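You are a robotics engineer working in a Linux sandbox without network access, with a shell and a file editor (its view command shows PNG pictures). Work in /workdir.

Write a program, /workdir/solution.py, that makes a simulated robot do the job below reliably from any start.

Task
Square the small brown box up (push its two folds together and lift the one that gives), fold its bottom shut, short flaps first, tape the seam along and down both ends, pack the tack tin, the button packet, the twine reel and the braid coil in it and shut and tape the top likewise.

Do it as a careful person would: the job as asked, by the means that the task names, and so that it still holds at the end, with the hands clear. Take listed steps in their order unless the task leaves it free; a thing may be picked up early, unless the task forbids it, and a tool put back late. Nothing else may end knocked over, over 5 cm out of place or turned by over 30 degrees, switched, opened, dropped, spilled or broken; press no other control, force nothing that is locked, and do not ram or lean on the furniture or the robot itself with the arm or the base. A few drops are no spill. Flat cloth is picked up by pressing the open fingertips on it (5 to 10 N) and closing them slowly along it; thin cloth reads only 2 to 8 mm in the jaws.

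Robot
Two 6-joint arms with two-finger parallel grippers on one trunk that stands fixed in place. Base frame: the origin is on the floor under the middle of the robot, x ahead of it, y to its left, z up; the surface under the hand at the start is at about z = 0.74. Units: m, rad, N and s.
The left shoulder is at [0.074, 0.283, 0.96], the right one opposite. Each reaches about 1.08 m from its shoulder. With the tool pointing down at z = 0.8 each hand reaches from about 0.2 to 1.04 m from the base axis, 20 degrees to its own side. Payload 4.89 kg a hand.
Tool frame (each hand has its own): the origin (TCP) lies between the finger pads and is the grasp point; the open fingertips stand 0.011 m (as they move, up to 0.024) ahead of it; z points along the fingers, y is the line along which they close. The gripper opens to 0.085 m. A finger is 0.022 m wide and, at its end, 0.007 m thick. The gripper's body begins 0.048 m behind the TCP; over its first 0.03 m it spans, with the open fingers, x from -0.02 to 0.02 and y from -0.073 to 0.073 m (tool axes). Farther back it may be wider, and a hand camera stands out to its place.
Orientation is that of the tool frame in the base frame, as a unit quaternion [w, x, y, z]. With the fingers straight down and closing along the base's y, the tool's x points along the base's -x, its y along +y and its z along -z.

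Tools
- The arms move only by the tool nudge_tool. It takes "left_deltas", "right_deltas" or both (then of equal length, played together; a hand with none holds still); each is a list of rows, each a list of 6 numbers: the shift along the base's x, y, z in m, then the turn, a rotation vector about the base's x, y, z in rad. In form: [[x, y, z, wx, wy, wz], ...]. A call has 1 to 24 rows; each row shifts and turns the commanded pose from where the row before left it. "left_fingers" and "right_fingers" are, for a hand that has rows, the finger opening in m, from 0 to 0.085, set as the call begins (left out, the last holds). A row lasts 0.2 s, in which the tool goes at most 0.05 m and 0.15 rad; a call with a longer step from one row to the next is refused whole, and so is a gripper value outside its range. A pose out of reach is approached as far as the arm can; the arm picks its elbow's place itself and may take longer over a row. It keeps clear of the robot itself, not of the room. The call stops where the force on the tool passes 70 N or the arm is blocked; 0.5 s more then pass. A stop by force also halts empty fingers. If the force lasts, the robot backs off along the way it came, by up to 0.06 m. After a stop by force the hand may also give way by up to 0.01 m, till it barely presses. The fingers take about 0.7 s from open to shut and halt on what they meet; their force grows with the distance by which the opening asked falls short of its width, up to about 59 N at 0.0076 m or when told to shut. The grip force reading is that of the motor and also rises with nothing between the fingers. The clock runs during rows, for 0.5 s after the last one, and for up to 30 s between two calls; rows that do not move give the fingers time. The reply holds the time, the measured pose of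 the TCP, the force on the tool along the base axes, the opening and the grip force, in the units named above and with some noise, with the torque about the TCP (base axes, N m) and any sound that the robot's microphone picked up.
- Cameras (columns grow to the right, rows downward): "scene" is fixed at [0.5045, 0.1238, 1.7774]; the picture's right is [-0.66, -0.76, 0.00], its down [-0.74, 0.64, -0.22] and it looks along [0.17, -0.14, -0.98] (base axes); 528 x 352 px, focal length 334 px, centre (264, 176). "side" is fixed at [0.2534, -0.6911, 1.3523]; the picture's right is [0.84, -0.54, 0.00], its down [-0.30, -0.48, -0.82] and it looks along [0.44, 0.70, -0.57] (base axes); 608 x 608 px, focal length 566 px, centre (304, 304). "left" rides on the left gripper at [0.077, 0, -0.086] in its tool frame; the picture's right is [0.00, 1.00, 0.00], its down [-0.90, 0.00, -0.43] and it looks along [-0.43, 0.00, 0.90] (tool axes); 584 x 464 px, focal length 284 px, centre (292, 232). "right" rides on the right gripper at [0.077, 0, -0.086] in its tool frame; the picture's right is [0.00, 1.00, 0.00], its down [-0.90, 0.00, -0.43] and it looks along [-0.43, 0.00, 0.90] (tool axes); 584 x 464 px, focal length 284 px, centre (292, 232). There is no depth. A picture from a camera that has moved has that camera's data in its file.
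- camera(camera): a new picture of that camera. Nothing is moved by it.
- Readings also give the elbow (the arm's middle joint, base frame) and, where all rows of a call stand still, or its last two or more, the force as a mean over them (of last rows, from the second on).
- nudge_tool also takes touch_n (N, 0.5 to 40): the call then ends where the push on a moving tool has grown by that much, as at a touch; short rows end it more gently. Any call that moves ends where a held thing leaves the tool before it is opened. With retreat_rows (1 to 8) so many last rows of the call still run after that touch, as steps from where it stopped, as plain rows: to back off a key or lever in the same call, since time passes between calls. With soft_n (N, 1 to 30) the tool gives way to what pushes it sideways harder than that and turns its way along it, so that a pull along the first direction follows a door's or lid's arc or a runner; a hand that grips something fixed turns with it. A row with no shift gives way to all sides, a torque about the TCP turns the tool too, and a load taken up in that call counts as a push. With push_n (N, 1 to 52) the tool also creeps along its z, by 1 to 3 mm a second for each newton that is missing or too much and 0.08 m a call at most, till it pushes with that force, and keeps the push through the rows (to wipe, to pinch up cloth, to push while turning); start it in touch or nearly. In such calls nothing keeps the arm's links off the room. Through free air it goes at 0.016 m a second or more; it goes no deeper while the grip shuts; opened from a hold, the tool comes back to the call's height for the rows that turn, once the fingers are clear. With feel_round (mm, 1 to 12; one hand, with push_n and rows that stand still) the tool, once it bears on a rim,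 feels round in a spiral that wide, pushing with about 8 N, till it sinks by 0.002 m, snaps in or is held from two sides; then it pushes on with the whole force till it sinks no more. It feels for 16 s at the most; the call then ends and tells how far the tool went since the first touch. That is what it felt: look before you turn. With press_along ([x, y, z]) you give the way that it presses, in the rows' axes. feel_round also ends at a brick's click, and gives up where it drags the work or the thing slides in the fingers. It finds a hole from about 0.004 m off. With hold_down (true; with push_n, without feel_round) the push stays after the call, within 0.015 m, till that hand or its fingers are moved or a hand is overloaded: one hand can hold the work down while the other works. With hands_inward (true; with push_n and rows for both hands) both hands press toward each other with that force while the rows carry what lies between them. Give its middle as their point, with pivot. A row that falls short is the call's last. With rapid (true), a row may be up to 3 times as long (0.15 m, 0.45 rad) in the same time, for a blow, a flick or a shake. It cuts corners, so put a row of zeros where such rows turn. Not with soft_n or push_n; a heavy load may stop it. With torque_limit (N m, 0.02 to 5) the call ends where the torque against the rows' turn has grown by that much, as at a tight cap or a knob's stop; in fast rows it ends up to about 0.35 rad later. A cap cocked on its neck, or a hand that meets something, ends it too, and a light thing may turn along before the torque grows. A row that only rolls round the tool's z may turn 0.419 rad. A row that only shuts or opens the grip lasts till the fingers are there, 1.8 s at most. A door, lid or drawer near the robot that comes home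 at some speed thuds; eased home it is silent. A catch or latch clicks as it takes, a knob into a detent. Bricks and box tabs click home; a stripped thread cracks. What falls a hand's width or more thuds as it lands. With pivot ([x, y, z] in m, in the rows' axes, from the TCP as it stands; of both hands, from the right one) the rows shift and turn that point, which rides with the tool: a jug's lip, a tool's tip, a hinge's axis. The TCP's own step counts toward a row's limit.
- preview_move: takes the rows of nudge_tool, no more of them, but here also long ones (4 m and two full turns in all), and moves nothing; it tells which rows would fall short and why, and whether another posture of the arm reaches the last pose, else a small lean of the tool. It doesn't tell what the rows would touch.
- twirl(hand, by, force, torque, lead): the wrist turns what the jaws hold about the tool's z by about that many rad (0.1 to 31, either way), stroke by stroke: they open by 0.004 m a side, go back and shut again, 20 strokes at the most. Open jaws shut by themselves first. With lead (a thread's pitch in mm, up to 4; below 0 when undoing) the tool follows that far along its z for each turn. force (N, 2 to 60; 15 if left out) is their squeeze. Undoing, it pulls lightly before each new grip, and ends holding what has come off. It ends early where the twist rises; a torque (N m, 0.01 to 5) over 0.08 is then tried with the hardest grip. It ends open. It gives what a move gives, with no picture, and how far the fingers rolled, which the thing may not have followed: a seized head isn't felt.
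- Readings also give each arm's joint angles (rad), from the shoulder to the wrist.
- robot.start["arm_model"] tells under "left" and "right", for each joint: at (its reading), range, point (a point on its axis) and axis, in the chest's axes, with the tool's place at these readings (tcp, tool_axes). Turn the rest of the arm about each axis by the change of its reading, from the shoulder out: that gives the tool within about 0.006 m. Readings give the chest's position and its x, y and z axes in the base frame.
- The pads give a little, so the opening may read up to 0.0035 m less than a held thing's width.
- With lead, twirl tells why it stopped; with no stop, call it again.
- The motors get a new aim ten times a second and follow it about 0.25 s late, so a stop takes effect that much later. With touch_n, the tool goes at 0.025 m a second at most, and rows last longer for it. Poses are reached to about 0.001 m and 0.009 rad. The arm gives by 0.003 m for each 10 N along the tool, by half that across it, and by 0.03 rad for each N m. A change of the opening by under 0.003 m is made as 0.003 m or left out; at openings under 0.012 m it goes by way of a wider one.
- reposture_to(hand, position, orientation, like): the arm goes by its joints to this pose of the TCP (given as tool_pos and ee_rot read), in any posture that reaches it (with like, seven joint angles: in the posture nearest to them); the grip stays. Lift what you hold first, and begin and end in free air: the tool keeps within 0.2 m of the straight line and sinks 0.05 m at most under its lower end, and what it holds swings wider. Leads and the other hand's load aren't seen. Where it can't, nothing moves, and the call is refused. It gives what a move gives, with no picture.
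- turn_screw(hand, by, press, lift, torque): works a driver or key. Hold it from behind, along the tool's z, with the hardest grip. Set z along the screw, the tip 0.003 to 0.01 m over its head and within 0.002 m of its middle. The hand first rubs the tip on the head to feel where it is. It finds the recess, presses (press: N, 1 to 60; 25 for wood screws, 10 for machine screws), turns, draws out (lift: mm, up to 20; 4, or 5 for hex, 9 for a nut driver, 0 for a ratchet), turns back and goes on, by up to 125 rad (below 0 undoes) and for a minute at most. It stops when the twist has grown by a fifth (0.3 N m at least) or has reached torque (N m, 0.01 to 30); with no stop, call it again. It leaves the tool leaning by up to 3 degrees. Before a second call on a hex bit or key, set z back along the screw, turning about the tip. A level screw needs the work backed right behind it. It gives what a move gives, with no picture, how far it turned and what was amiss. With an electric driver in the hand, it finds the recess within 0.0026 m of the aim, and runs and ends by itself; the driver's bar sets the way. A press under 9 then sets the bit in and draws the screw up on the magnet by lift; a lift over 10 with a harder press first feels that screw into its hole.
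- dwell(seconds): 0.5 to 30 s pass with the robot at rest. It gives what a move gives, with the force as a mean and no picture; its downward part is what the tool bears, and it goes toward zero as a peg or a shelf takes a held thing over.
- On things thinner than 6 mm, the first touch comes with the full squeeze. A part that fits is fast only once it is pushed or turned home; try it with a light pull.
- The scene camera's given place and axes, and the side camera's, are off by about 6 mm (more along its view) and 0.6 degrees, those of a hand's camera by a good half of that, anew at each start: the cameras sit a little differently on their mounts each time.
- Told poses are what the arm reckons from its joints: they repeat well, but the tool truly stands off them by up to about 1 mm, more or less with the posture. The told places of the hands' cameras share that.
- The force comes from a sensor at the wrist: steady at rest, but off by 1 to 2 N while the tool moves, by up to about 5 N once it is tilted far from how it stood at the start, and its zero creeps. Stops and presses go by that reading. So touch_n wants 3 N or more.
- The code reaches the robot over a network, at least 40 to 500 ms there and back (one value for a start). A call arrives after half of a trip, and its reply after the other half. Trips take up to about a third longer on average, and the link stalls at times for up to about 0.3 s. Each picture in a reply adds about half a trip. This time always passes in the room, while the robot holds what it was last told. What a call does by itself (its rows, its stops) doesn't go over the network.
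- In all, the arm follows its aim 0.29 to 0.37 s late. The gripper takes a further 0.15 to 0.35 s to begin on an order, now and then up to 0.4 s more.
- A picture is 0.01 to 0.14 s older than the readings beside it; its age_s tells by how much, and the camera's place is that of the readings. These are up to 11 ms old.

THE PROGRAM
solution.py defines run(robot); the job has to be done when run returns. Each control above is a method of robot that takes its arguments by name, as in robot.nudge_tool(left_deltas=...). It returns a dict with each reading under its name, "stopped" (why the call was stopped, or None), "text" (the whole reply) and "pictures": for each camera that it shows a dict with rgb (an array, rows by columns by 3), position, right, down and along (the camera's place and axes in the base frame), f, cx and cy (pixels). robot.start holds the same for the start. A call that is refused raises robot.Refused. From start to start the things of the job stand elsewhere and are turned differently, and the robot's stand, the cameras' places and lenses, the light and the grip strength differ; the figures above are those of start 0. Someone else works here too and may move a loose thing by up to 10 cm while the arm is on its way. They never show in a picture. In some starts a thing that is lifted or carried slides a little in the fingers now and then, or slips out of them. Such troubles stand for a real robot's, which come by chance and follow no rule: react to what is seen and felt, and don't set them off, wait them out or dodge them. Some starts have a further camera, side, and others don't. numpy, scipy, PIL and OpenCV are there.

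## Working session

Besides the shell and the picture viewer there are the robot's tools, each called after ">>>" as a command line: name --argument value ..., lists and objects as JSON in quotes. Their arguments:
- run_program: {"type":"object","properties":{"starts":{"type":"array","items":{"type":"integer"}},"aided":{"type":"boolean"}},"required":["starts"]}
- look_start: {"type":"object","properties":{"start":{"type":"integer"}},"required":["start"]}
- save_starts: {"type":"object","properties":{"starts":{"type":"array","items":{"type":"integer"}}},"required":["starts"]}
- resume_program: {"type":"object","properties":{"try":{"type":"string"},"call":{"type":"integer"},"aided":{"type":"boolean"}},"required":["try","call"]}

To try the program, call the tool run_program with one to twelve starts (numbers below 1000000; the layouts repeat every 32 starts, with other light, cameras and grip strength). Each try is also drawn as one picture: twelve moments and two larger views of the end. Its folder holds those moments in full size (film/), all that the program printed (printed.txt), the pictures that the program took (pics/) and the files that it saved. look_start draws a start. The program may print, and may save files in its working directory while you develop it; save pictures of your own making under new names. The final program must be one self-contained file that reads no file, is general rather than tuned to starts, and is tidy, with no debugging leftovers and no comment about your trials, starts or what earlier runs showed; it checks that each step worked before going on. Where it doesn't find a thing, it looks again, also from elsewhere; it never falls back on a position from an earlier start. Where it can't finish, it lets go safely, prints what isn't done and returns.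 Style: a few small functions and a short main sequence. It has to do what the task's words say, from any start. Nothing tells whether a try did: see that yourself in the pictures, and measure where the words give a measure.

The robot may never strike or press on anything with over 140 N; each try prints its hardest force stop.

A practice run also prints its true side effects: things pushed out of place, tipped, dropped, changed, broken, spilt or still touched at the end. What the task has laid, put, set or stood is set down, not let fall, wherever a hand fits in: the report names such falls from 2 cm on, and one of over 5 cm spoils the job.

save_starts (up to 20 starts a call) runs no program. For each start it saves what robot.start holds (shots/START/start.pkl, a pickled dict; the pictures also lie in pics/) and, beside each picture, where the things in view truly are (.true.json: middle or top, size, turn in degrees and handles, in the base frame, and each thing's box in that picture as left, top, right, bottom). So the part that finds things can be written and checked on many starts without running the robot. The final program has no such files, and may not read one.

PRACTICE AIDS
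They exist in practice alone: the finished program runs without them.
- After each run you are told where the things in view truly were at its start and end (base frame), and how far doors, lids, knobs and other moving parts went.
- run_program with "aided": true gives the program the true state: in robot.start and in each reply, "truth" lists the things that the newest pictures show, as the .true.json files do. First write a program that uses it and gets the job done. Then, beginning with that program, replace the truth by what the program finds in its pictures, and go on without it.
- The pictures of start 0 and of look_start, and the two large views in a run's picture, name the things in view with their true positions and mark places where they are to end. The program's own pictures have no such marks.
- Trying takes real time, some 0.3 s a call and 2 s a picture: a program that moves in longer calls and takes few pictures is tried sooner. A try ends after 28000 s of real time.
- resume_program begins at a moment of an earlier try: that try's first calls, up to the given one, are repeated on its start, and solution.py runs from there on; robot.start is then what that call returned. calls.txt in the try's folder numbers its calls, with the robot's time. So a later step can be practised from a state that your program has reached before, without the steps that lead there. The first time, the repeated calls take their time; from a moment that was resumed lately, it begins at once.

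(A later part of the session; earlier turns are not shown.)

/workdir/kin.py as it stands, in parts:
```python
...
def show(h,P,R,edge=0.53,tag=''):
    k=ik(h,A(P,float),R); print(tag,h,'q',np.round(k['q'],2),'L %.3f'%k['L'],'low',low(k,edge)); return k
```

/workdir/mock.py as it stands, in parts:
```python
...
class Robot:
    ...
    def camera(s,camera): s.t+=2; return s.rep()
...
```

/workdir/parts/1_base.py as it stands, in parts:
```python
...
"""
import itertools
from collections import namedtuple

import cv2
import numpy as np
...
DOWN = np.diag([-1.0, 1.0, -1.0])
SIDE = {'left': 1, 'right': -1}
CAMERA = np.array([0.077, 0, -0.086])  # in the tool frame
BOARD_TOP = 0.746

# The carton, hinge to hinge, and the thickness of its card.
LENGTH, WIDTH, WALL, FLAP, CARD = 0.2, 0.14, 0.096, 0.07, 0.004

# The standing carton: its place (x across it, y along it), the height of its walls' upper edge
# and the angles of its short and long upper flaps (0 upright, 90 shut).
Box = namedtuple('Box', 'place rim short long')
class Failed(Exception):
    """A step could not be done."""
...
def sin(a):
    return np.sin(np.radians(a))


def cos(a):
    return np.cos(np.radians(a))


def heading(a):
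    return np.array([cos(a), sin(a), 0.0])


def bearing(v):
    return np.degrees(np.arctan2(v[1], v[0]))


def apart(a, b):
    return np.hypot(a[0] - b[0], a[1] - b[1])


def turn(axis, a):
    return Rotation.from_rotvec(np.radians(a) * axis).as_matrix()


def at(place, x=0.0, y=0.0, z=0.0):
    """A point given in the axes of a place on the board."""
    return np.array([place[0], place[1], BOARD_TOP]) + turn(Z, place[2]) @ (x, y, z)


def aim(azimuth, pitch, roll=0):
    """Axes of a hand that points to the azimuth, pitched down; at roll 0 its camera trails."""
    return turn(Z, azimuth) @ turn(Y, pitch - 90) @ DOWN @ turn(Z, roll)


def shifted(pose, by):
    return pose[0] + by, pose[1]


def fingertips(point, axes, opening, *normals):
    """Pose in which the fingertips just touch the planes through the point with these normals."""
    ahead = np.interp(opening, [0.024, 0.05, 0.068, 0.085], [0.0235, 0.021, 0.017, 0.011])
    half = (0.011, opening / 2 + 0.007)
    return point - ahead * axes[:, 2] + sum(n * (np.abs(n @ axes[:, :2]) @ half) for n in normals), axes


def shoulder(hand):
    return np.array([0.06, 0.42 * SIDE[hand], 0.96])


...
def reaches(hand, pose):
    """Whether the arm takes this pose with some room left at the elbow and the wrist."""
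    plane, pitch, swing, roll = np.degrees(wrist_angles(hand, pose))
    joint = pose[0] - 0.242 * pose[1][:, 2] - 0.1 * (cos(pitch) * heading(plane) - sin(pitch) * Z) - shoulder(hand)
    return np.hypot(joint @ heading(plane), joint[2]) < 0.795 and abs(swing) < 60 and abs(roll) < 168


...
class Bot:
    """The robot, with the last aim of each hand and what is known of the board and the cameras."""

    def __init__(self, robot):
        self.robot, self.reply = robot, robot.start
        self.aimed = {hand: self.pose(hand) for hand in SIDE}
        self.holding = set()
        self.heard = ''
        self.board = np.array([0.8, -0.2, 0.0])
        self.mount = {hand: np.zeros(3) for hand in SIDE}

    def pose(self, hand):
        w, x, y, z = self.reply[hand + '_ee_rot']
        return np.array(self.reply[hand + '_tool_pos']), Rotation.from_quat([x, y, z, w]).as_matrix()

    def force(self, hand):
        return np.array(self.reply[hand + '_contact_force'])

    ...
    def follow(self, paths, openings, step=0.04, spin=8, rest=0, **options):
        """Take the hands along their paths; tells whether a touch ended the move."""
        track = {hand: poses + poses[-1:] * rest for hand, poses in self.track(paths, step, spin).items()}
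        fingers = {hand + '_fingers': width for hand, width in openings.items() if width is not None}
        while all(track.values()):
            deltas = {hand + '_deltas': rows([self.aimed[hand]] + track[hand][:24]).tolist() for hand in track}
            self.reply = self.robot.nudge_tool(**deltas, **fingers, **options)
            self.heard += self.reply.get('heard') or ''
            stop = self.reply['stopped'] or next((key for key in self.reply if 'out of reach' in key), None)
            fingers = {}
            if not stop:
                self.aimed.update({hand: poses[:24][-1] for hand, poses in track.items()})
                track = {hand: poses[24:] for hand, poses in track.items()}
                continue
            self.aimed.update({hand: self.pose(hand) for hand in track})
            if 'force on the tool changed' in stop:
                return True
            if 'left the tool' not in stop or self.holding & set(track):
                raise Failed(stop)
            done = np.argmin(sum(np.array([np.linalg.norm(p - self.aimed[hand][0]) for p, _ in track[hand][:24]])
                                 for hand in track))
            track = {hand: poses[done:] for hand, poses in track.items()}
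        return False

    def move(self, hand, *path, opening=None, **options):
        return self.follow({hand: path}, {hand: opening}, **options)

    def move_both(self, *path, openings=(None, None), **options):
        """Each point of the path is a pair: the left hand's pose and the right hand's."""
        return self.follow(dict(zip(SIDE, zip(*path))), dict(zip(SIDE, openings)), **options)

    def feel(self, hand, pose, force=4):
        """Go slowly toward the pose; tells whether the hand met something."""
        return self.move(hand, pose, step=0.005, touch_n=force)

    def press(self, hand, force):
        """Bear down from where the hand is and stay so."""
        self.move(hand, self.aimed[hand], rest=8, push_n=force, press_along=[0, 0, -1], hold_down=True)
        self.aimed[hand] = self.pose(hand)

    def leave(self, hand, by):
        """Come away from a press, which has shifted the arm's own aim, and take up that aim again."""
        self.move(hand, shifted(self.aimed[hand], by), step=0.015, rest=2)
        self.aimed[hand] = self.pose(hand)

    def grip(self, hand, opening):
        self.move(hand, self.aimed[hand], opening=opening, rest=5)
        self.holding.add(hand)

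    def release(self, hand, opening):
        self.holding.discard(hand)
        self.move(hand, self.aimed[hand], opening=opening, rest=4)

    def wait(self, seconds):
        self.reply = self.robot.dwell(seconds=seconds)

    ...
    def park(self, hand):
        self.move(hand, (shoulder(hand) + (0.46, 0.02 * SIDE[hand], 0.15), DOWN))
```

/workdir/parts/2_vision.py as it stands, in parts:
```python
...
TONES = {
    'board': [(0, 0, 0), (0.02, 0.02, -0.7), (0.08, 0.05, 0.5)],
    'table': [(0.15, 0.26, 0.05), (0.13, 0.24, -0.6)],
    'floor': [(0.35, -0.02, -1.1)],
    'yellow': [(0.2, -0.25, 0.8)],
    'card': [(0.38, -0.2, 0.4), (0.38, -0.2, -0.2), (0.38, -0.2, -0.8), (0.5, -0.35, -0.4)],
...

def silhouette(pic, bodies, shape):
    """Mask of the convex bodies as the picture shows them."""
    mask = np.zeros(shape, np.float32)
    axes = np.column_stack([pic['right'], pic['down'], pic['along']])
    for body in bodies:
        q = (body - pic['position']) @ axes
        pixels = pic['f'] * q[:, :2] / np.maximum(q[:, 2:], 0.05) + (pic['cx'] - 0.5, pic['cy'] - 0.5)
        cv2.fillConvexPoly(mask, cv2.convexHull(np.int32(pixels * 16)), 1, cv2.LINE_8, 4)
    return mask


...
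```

```bash
cd /workdir
python3 - <<'E'
p='parts/1_base.py'; s=open(p).read()
s=s.replace("import itertools\nfrom collections import namedtuple\n","import itertools\nfrom collections import namedtuple\nfrom functools import partial\n")
s=s.replace('''# The carton, hinge to hinge, and the thickness of its card.
LENGTH, WIDTH, WALL, FLAP, CARD = 0.2, 0.14, 0.096, 0.07, 0.004

''','''# The carton's inner size, its flaps and the thickness of its card.
LENGTH, WIDTH, WALL, FLAP, CARD = 0.2, 0.14, 0.096, 0.07, 0.004

# The carton lying on a wall, open toward the robot: that wall's place, the angle of the side walls,
# the widths of that wall and of the side walls, and how far the carton reaches beyond its middle.
Lying = namedtuple('Lying', 'place angle under side far', defaults=(1.2, LENGTH, WIDTH, WALL / 2 + FLAP))

''')
s=s.replace("joint[2]) < 0.795","joint[2]) < 0.807")
s=s.replace('''"""The robot, with the last aim of each hand and what is known of the board and the cameras."""''','''"""The robot, with the last aim of each hand and what is known of its cameras and of the things."""''')
s=s.replace('''        self.board = np.array([0.8, -0.2, 0.0])
        self.mount = {hand: np.zeros(3) for hand in SIDE}
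''','''        self.mount = {hand: np.zeros(3) for hand in SIDE}
        self.board = np.array([0.8, -0.2, 0.0])
        self.box = None
        self.loose = {}  # last seen places of the tape gun and of the things yet to be packed
        self.gun_home = None  # where the tape gun goes back to, while it is in use
''')
s=s.replace('''            if 'left the tool' not in stop or self.holding & set(track):
                raise Failed(stop)
''','''            if 'left the tool' not in stop:
                raise Failed(stop)
            if self.holding & set(track):
                self.holding -= set(track)
                raise Failed('it slipped out of the fingers')
''')
open(p,'w').write(s)

p='parts/2_vision.py'; s=open(p).read()
head=s[:s.index("def silhouette")]
open(p,'w').write(head.rstrip()+'''

# What to look for: its convex bodies as a function of its parameters, its colours, the step
# in which to search each parameter, and the least contrast (0 to 1) with its surroundings.
Shape = namedtuple('Shape', 'name model colours step least')


def silhouette(pic, bodies):
    mask = np.zeros(pic['rgb'].shape[:2], np.float32)
    axes = np.column_stack([pic['right'], pic['down'], pic['along']])
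    for body in bodies:
        q = (body - pic['position']) @ axes
        pixels = pic['f'] * q[:, :2] / np.maximum(q[:, 2:], 0.05) + (pic['cx'] - 0.5, pic['cy'] - 0.5)
        cv2.fillConvexPoly(mask, cv2.convexHull(np.int32(pixels * 16)), 1, cv2.LINE_8, 4)
    return mask


def picture(bot, camera):
    """A new picture, without the fingers, and for each named colour how much each pixel looks like it."""
    pic = dict(bot.robot.camera(camera=camera)['pictures'][camera], board=bot.board)
    if camera in SIDE:
        pic.update(rgb=pic['rgb'][:275], position=pic['position'] + bot.aimed[camera][1] @ bot.mount[camera])
    rgb = cv2.GaussianBlur(pic['rgb'].astype(np.float32), (0, 0), 0.8)
    tone = np.log(rgb + 4) @ np.float32([[1, 0, 0], [-1, -1, 1], [0, 1, 0]])
    on_board = tone[silhouette(pic, BOARD.model(*bot.board)) > 0]
    if len(on_board) < 500:
        on_board = tone.reshape(-1, 3)
    warmth = on_board[:, 0] + on_board[:, 1]
    tone -= np.median(on_board[warmth < np.percentile(warmth, 15) + 0.1], axis=0)
    near = {name: sum((np.square((tone - np.float32(t)) * np.float32([1, 1, 0.2])).sum(2) + 0.002) ** -3 for t in tones)
            for name, tones in TONES.items()}
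    total = sum(near.values())
    return dict(pic, shares={name: share / total for name, share in near.items()})


def middle_of(bodies):
    return (np.vstack(bodies).min(0) + np.vstack(bodies).max(0)) / 2


def fit(pic, shape, guess, spread, hidden=()):
    """Parameters, within spread of the guess, at which the shape best covers the pixels of its colours.

    The shape may swell or shrink a little, and isn't sought where the hidden bodies show.
    Gives None where it doesn't stand out.
    """
    like = sum(pic['shares'][colour] * part for colour, part in shape.colours.items()) * (1 - silhouette(pic, hidden))
    weight = (like - 0.5 * cv2.GaussianBlur(like, (0, 0), 12) - 0.25).astype(np.float32).ravel()

    def mask(p):
        bodies = shape.model(*p[:-1])
        middle, swell = middle_of(bodies), np.clip(p[-1], -0.07, 0.05)
        return silhouette(pic, [body + swell * (body - middle) for body in bodies])

    def score(p):
        on_table = np.all(np.abs(p[:2] - pic['board'][:2]) < (0.23, 0.58))
        return mask(p).ravel() @ weight if on_table else -np.inf

    grid = [np.arange(-round(s / d), round(s / d) + 1) * d if s else [0] for s, d in zip(spread, shape.step)]
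    best = max((np.r_[np.add(guess, offset), 0] for offset in itertools.product(*grid)), key=score)
    moves = np.array([m for m in itertools.product((0, -1, 1), repeat=len(best)) if np.count_nonzero(m) < 3])
    for scale in 0.5 ** np.arange(1, 7):
        for _ in range(6):
            last, best = best, max(best + scale * moves * np.r_[shape.step, 0.05], key=score)
            if (best == last).all():
                break
    inside = mask(best)
    around = cv2.dilate(inside, np.ones((13, 13))) - inside
    contrast = like[inside > 0].mean() - like[around > 0].mean() if min(inside.sum(), around.sum()) > 100 else 0
    return best[:-1] if contrast > shape.least else None


def look(bot, hand, target, swing, elevation, distance, roll=0):
    """A picture of the target from the hand's camera, swung round from the side of the shoulder."""
    for pitch in range(elevation, 30, -4):
        sight = aim(bearing(target - shoulder(hand)) + swing, pitch, roll)
        axes = sight @ turn(Y, 10)
        pose = target - distance * sight[:, 2] - axes @ CAMERA, axes
        if reaches(hand, pose):
            break
    bot.move(hand, pose, rest=1)
    return picture(bot, hand)


def find(bot, hand, shape, guess, spread, hidden=()):
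    """Parameters of a shape near the guess; looks from other sides while it doesn't show clearly."""
    for swing, elevation in ((0, 58), (-25, 68), (25, 50)):
        found, around = guess, spread
        for _ in range(2):
            pic = look(bot, hand, middle_of(shape.model(*found)), swing, elevation, 0.45)
            last, found = found, fit(pic, shape, found, around, hidden)
            if found is None:
                break
            if apart(found, last) < 0.05:
                return found
            around = np.minimum(spread, shape.step)
    raise Failed(f'the {shape.name} is not to be seen')


def find_again(bot, hand, shape, place, hidden=()):
    """The place of a shape as the hand sees it from just above, before it closes in."""
    found = fit(picture(bot, hand), shape, place, (0.02, 0.02, 0), hidden)
    if found is None or apart(found, place) > 0.025:
        raise Failed(f'the {shape.name} is no longer where it was seen')
    return found


def block(xs, ys, zs):
    return np.array(list(itertools.product(xs, ys, zs)))


def drum(x, y, radius, zs):
    return np.array([[x + radius * cos(a), y + radius * sin(a), z] for a in range(0, 360, 20) for z in zs])


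def placed(bodies, x, y, yaw):
    axes = np.array([heading(yaw), heading(yaw + 90), Z])
    return [body @ axes + (x, y, BOARD_TOP) for body in bodies]


BOARD = Shape('board', partial(placed, [block((-0.18, 0.18), (-0.44, 0.44), (0,))]), {'board': 1, 'card': 0.5},
              (0.04, 0.04, 4), 0.3)


def lying_bodies(box):
    half = box.under / 2 + CARD * sin(box.angle) / 2
    wall = block((-WALL / 2 - FLAP, box.far), (-half, half), (0, CARD))
    upper = wall + (0, -box.side * cos(box.angle), box.side * sin(box.angle) + CARD)
    return placed([np.vstack([wall, upper])], *box.place)


def standing_bodies(box):
    across, along = WIDTH / 2 + CARD, LENGTH / 2 + CARD
    short = block((CARD / 2 - WIDTH / 2, WIDTH / 2 - CARD / 2), (-CARD / 2, CARD / 2), (0, FLAP))
    long = block((-CARD / 2, CARD / 2), (-LENGTH / 2, LENGTH / 2), (0, FLAP))
    bodies = [np.vstack([block((-x, x), (-y, y), (0, box.rim)) for x, y in ((across, LENGTH / 2), (WIDTH / 2, along))])]
    for s in (-1, 1):
        bodies.append(short @ turn(X, -s * box.short) + (0, s * (along - CARD / 2), box.rim - CARD))
        bodies.append(long @ turn(Y, s * box.long) + (s * (across - CARD / 2), 0, box.rim))
    return placed(bodies, *box.place)


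FLAT = Shape('flat box', lambda *place: lying_bodies(Lying(place)), {'card': 1}, (0.03, 0.03, 10), 0.7)


def see_box(bot, turned=20, **expected):
    """Look where the box is, and at what angle its side walls or its long flaps stand."""
    box = bot.box = bot.box._replace(**expected)
    bodies, free = (standing_bodies, 'long') if isinstance(box, Box) else (lying_bodies, 'angle')

    def posed(x, y, yaw, angle):
        return box._replace(place=np.array([x, y, yaw]), **{free: angle})

    flat = free == 'angle' and box.angle < 10
    shape = Shape('box', lambda *p: bodies(posed(*p)), {'card': 1}, (0.03, 0.03, 10, 0 if flat else 12), 0.62)
    bot.box = posed(*find(bot, 'right', shape, (*box.place, getattr(box, free)), (0.12, 0.12, turned, 0)))
    return bot.box


def survey(bot):
    """Find the board and the flat box, and from the box how far each hand's camera is off."""
    def sure(shape, found):
        if found is None:
            raise Failed(f'the {shape.name} is not to be seen')
        return found

    def view(hand, roll):
        pic = look(bot, hand, at(flat, y=-WIDTH / 2), 0, 60, 0.49, roll)
        return sure(FLAT, fit(pic, FLAT, flat, (0.03, 0.03, 0)))

    def correct(hand, seen):
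        error = bot.aimed[hand][1].T @ (at(flat, y=-WIDTH / 2) - at(seen, y=-WIDTH / 2))
        ray = turn(Y, -10) @ Z
        if np.linalg.norm(error) > 0.018:
            raise Failed('the flat box does not lie still')
        bot.mount[hand] += error - ray * (error @ ray)

    bot.park('left')
    bot.board = sure(BOARD, fit(picture(bot, 'scene'), BOARD, bot.board, (0.16, 0.28, 0)))
    flat = find(bot, 'right', FLAT, bot.board + (0, WIDTH / 2, 0), (0.12, 0.12, 20))
    views = [view('right', roll) for roll in (90, -90)]
    flat = np.mean(views, axis=0)
    correct('right', views[1])
    bot.board = sure(BOARD, fit(look(bot, 'right', at(bot.board), -10, 65, 0.52), BOARD, bot.board, (0.04, 0.04, 0)))
    bot.park('right')
    correct('left', view('left', 0))
    bot.park('left')
    bot.box = Lying(flat)


''')

p='parts/3_square.py'; s=open(p).read()
open(p,'w').write('''# ---------------------------------------------------------------- squaring and turning the box

def work_place(bot, left_of_middle):
    """Where both arms get at the standing box: near the board's front edge, turned for taping."""
    return np.array([max(bot.board[0] - 0.075, 0.68), min(bot.board[1] + left_of_middle, -0.2), 60])


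def slide_flat(bot):
    """Slide the flat box to where the fingers have room at both folds."""
    goal = np.array([np.clip(0.77, bot.board[0] - 0.05, bot.board[0] + 0.04), bot.board[1] - 0.035])
    flat = bot.box.place
    middle = at(flat, y=-WIDTH / 2)
    if apart(middle, goal) < 0.015:
        return
    shift = np.r_[goal - middle[:2], 0]
    pose = fingertips(middle + 0.01 * Z, aim(flat[2], 90), 0.085)
    bot.move('right', shifted(pose, 0.1 * Z), shifted(pose, 0.02 * Z), opening=0.085)
    bot.feel('right', shifted(pose, -0.012 * Z))
    if bot.aimed['right'][0][2] < pose[0][2] - 0.006:
        raise Failed('the flat box is not under the fingers')
    bot.press('right', 7)
    bot.move('right', shifted(bot.aimed['right'], shift - 0.002 * Z), step=0.01)
    bot.leave('right', 0.05 * Z)
    if apart(at(see_box(bot, place=flat + shift).place, y=-WIDTH / 2), goal) > 0.015:
        raise Failed('the flat box is not where it was slid to')


def right_fold(flat, angle):
    """The fold that rises as the side walls turn up to the angle."""
    return at(flat, 0, -LENGTH / 2 - WIDTH * cos(angle) - CARD * sin(angle),
              0.0015 + WIDTH * sin(angle) - CARD / 2 * (1 - cos(angle)))


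def left_stop(flat, squeeze, gap=0.001, swing=0):
    """The left fingers, reaching forward, with their side against the fold that stays down."""
    return fingertips(at(flat, 0, LENGTH / 2 - squeeze, gap), aim(flat[2] + swing, 50, 90), 0, heading(flat[2] + 90), Z)


def lift_fold(bot):
    """Push the two folds together and lift the right one till the walls stand upright."""
    def paddle(angle, squeeze):
        axes = turn(Z, flat[2]) @ turn(X, np.interp(angle, [20, 50], [-10, 0])) @ aim(0, 90, -90)
        pose = fingertips(right_fold(flat, angle) + squeeze * heading(flat[2] + 90), axes, 0.05)
        return shifted(pose, 0.011 * axes[:, 0])

    def pair(angle):
        squeeze = np.interp(angle, [8, 20, 35, 50], [0.018, 0.011, 0.005, 0.002])
        gap = np.interp(angle, [20, 35], [-0.0012, 0.001])
        return left_stop(flat, squeeze - CARD * sin(angle), gap), paddle(angle, squeeze)

    if bot.box.angle > 10:
        return
    slide_flat(bot)
    flat = bot.box.place
    beside = left_stop(flat, -0.008), paddle(0, -0.008)
    bot.move_both(*[[shifted(p, h * Z) for p in beside] for h in (0.12, 0.03)], openings=(0, 0.05))
    if bot.move_both(beside, step=0.005, touch_n=6):
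        raise Failed('something lies under the fingers beside the folds')
    bot.move_both((left_stop(flat, -0.007, -0.0012), beside[1]), pair(0), step=0.005, rest=1)
    if max(np.linalg.norm(bot.force(hand)) for hand in SIDE) < 20:
        bot.move_both(beside, step=0.005)
        raise Failed('the folds are not between the fingers')
    bot.move_both(*[pair(a) for a in range(2, 36, 3)], rest=1)
    if np.linalg.norm(bot.force('right')) > 18:
        bot.move_both(*[pair(a) for a in range(30, -1, -3)], beside, step=0.008)
        raise Failed('the fold does not give')
    aside = -0.035 * heading(flat[2] + 90)
    bot.move_both(*[[shifted(p, aside * k) for p in pair(35 + 15 * k)] for k in np.linspace(0.2, 1, 5)])
    flat = flat + aside
    bot.box = Lying(flat, 36)
    bot.move('left', *[left_stop(flat, -0.003, swing=swing) for swing in (-20, -40, -62)], spin=5)
    bot.move('right', *[paddle(a, 0.002) for a in np.linspace(56, 92, 7)], rest=2)
    bot.move('right', *[paddle(a, 0) for a in np.linspace(84, 30, 8)], paddle(30, -0.03))


def square_up(bot):
    """Hook the lifted fold and bend the walls well past square, so that they spring back to square."""
    def hook(angle, outward=0.0):
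        axes = turn(Z, flat[2]) @ turn(X, 25) @ DOWN
        tip = right_fold(flat, angle) + (0.005 - outward) * heading(flat[2] + 90) - 0.013 * Z
        return tip - axes @ (0, -0.0425, 0.011), axes

    def past(angle):
        return shifted(top, WIDTH * (-cos(angle) * heading(flat[2] + 90) + (sin(angle) - 1) * Z))

    lift_fold(bot)
    flat, start = bot.box.place, bot.box.angle - 4
    if start > 74:
        return
    stop = left_stop(flat, -0.003, swing=-62)
    if apart(bot.aimed['left'][0], stop[0]) > 0.01:
        bot.move('left', shifted(stop, (0, 0.02, 0.12)), shifted(stop, (0, 0.01, 0.01)), opening=0)
        bot.feel('left', stop)
    bot.move('right', shifted(hook(start, 0.025), 0.06 * Z), hook(start, 0.015), opening=0.085)
    bot.move('right', *[hook(a) for a in np.linspace(start, 90, 10)])
    bot.move('right', shifted(hook(90, 0.006), -0.014 * Z), step=0.005)
    bot.press('right', 9)
    if bot.force('right')[2] < 4:
        raise Failed('the lifted fold is not under the hand')
    away = shifted(bot.aimed['left'], 0.025 * heading(flat[2] + 90) + 0.05 * Z)
    bot.move('left', away, shifted(away, (-0.1, 0.1, 0.17)))
    top = shifted(bot.aimed['right'], -0.002 * Z)
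    bot.move('right', *[past(a) for a in np.linspace(93, 130, 12)], rest=1)
    bot.wait(6)
    bot.move('right', *[shifted(past(a), 0.004 * Z) for a in np.linspace(124, 94, 6)],
             shifted(past(94), (0, -0.03, 0.03)))
    bot.leave('right', (-0.05, -0.02, 0.09))
    bot.park('left')
    if abs(see_box(bot, place=flat + (0, 0.02, 0), angle=87).angle - 90) > 12:
        raise Failed('the box does not stay square')


def stand_up(bot, left_of_middle):
    """Pinch the upper flap of the lying box, swing the box upright and set it down at the work place."""
    def carried(tilt, place, gap):
        axes = turn(Z, place[2]) @ turn(Y, tilt)
        return at(place, z=gap + box.far * sin(tilt) + middle[2] * cos(tilt)) + axes @ grasp, axes @ aim(0, 0, -90)

    def swing(*parts):
        path = [carried(10 + 80 * k, tipped + (upright - tipped) * k, 0.012) for k in parts]
        bot.move('right', *path, step=0.02, spin=5)

    box = bot.box
    if isinstance(box, Box):
        return
    middle = np.array([0, -box.side * cos(box.angle) / 2, box.side * sin(box.angle) / 2 + CARD])
    grasp = middle + (0.03 - WALL / 2 - FLAP, 0, -CARD / 2)
    quarter = np.array([0, 0, 90 * (box.under == WIDTH)])
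    goal = work_place(bot, left_of_middle) - quarter
    start = np.r_[at(box.place, y=middle[1])[:2], box.place[2]]
    tipped = np.r_[at(start, x=box.far * (1 - cos(10)) + middle[2] * sin(10))[:2], start[2]]
    upright = np.r_[goal[0], start[1:]]
    pinch = at(box.place, *(middle + grasp)), aim(start[2], 10, -90)
    before = shifted(pinch, -0.06 * pinch[1][:, 2])
    bot.move('right', shifted(before, (-0.02, 0, 0.08)), before, opening=0.045)
    if bot.feel('right', pinch, 5):
        raise Failed('the fingers met the edge of the flap')
    bot.move('right', carried(10, tipped, 0), opening=0, step=0.012, rest=3)
    if bot.reply['right_grip_width'] < 0.0015:
        raise Failed('the flap is not in the fingers')
    bot.holding.add('right')
    swing(*np.linspace(0.1, 0.6, 6))
    bot.box = Box(upright + quarter, box.far + WALL / 2 + 0.001, 0, 0)
    swing(0.7, 0.8, 0.9, 1)
    bot.move('right', *[carried(90, upright + (goal - upright) * k, 0.015) for k in np.linspace(0.2, 1, 5)],
             step=0.015, spin=5)
    bot.feel('right', carried(90, goal, -0.004))
    bot.release('right', 0.03)
    bot.move('right', shifted(bot.aimed['right'], 0.055 * Z))
    see_box(bot, place=goal + quarter)


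def slide_box(bot, left_of_middle):
    """Draw the open box by a short flap to the work place, unless it stands there."""
    def pinch(place):
        return at(place, 0, -(LENGTH + CARD) / 2, box.rim + FLAP - 0.025), aim(place[2], 90)

    def astray():
        return apart(bot.box.place, goal) > 0.025 or abs(bot.box.place[2] - goal[2]) > 8

    box, goal = bot.box, work_place(bot, left_of_middle)
    if not astray():
        return
    bot.move('right', shifted(pinch(box.place), 0.06 * Z), opening=0.04)
    if bot.feel('right', pinch(box.place)):
        raise Failed('the fingers met the edge of the flap')
    bot.grip('right', 0)
    if bot.reply['right_grip_width'] < 0.0015:
        raise Failed('the flap is not in the fingers')
    bot.move('right', *map(pinch, np.linspace(box.place, goal, 5)[1:]), step=0.008, spin=2)
    bot.release('right', 0.04)
    bot.move('right', shifted(pinch(goal), 0.07 * Z))
    see_box(bot, place=goal)
    if astray():
        raise Failed('the box is not where it was drawn to')


def lay_on_end(bot):
    """Clamp the box between both hands and lay it on its end, with its taped side away from the robot."""
    def clamp(place, height, tilt, gap):
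        frame = turn(Z, place[2] - 90) @ turn(Y, tilt)
        return [fingertips(at(place, side * (WIDTH / 2 + CARD + gap), 0, height),
                           frame @ turn(Y, 20) @ turn(Z, -40 * side) @ aim(0, 0, 90 * side), 0.05,
                           side * heading(place[2])) for side in SIDE.values()]

    def tip(*parts):
        heights = [0.015 + max(low * cos(90 * k) + high * sin(90 * k), low) for k in parts]
        bot.move_both(*[clamp(box.place + (end - box.place) * min(1, 2 * k), height, 90 * k, -0.004)
                        for k, height in zip(parts, heights)], step=0.012, spin=4)

    box = bot.box
    if isinstance(box, Lying):
        return
    low, high = box.rim - WALL / 2, LENGTH / 2 + CARD
    end = np.array([work_place(bot, 0)[0] - 0.015, box.place[1], 95])
    bot.move_both([shifted(p, 0.14 * Z) for p in clamp(box.place, low, 0, 0.03)], openings=(0.05, 0.05))
    if bot.move_both(clamp(box.place, low, 0, 0.02), touch_n=6):
        raise Failed('the fingers met the box from above')
    bot.move_both(clamp(box.place, low, 0, -0.004), step=0.005, rest=2)
    if min(side * bot.force(hand) @ heading(box.place[2]) for hand, side in SIDE.items()) < 3:
        raise Failed('the box is not between the hands')
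    tip(*np.linspace(0, 0.45, 8))
    bot.box = Lying(end - (0, 0, 90), 90, WIDTH, LENGTH, WALL / 2 + CARD / 2)
    tip(*np.linspace(0.52, 1, 8))
    bot.move_both(clamp(end, high, 90, -0.004), step=0.006, rest=1)
    bot.move_both(clamp(end, high, 90, 0.015), step=0.006)
    bot.move_both([shifted(p, (-0.1, 0, 0.13)) for p in clamp(end, high, 50, 0.04)])
    bot.park('left')
    see_box(bot)


''')
E
```

```text
(no output)
```

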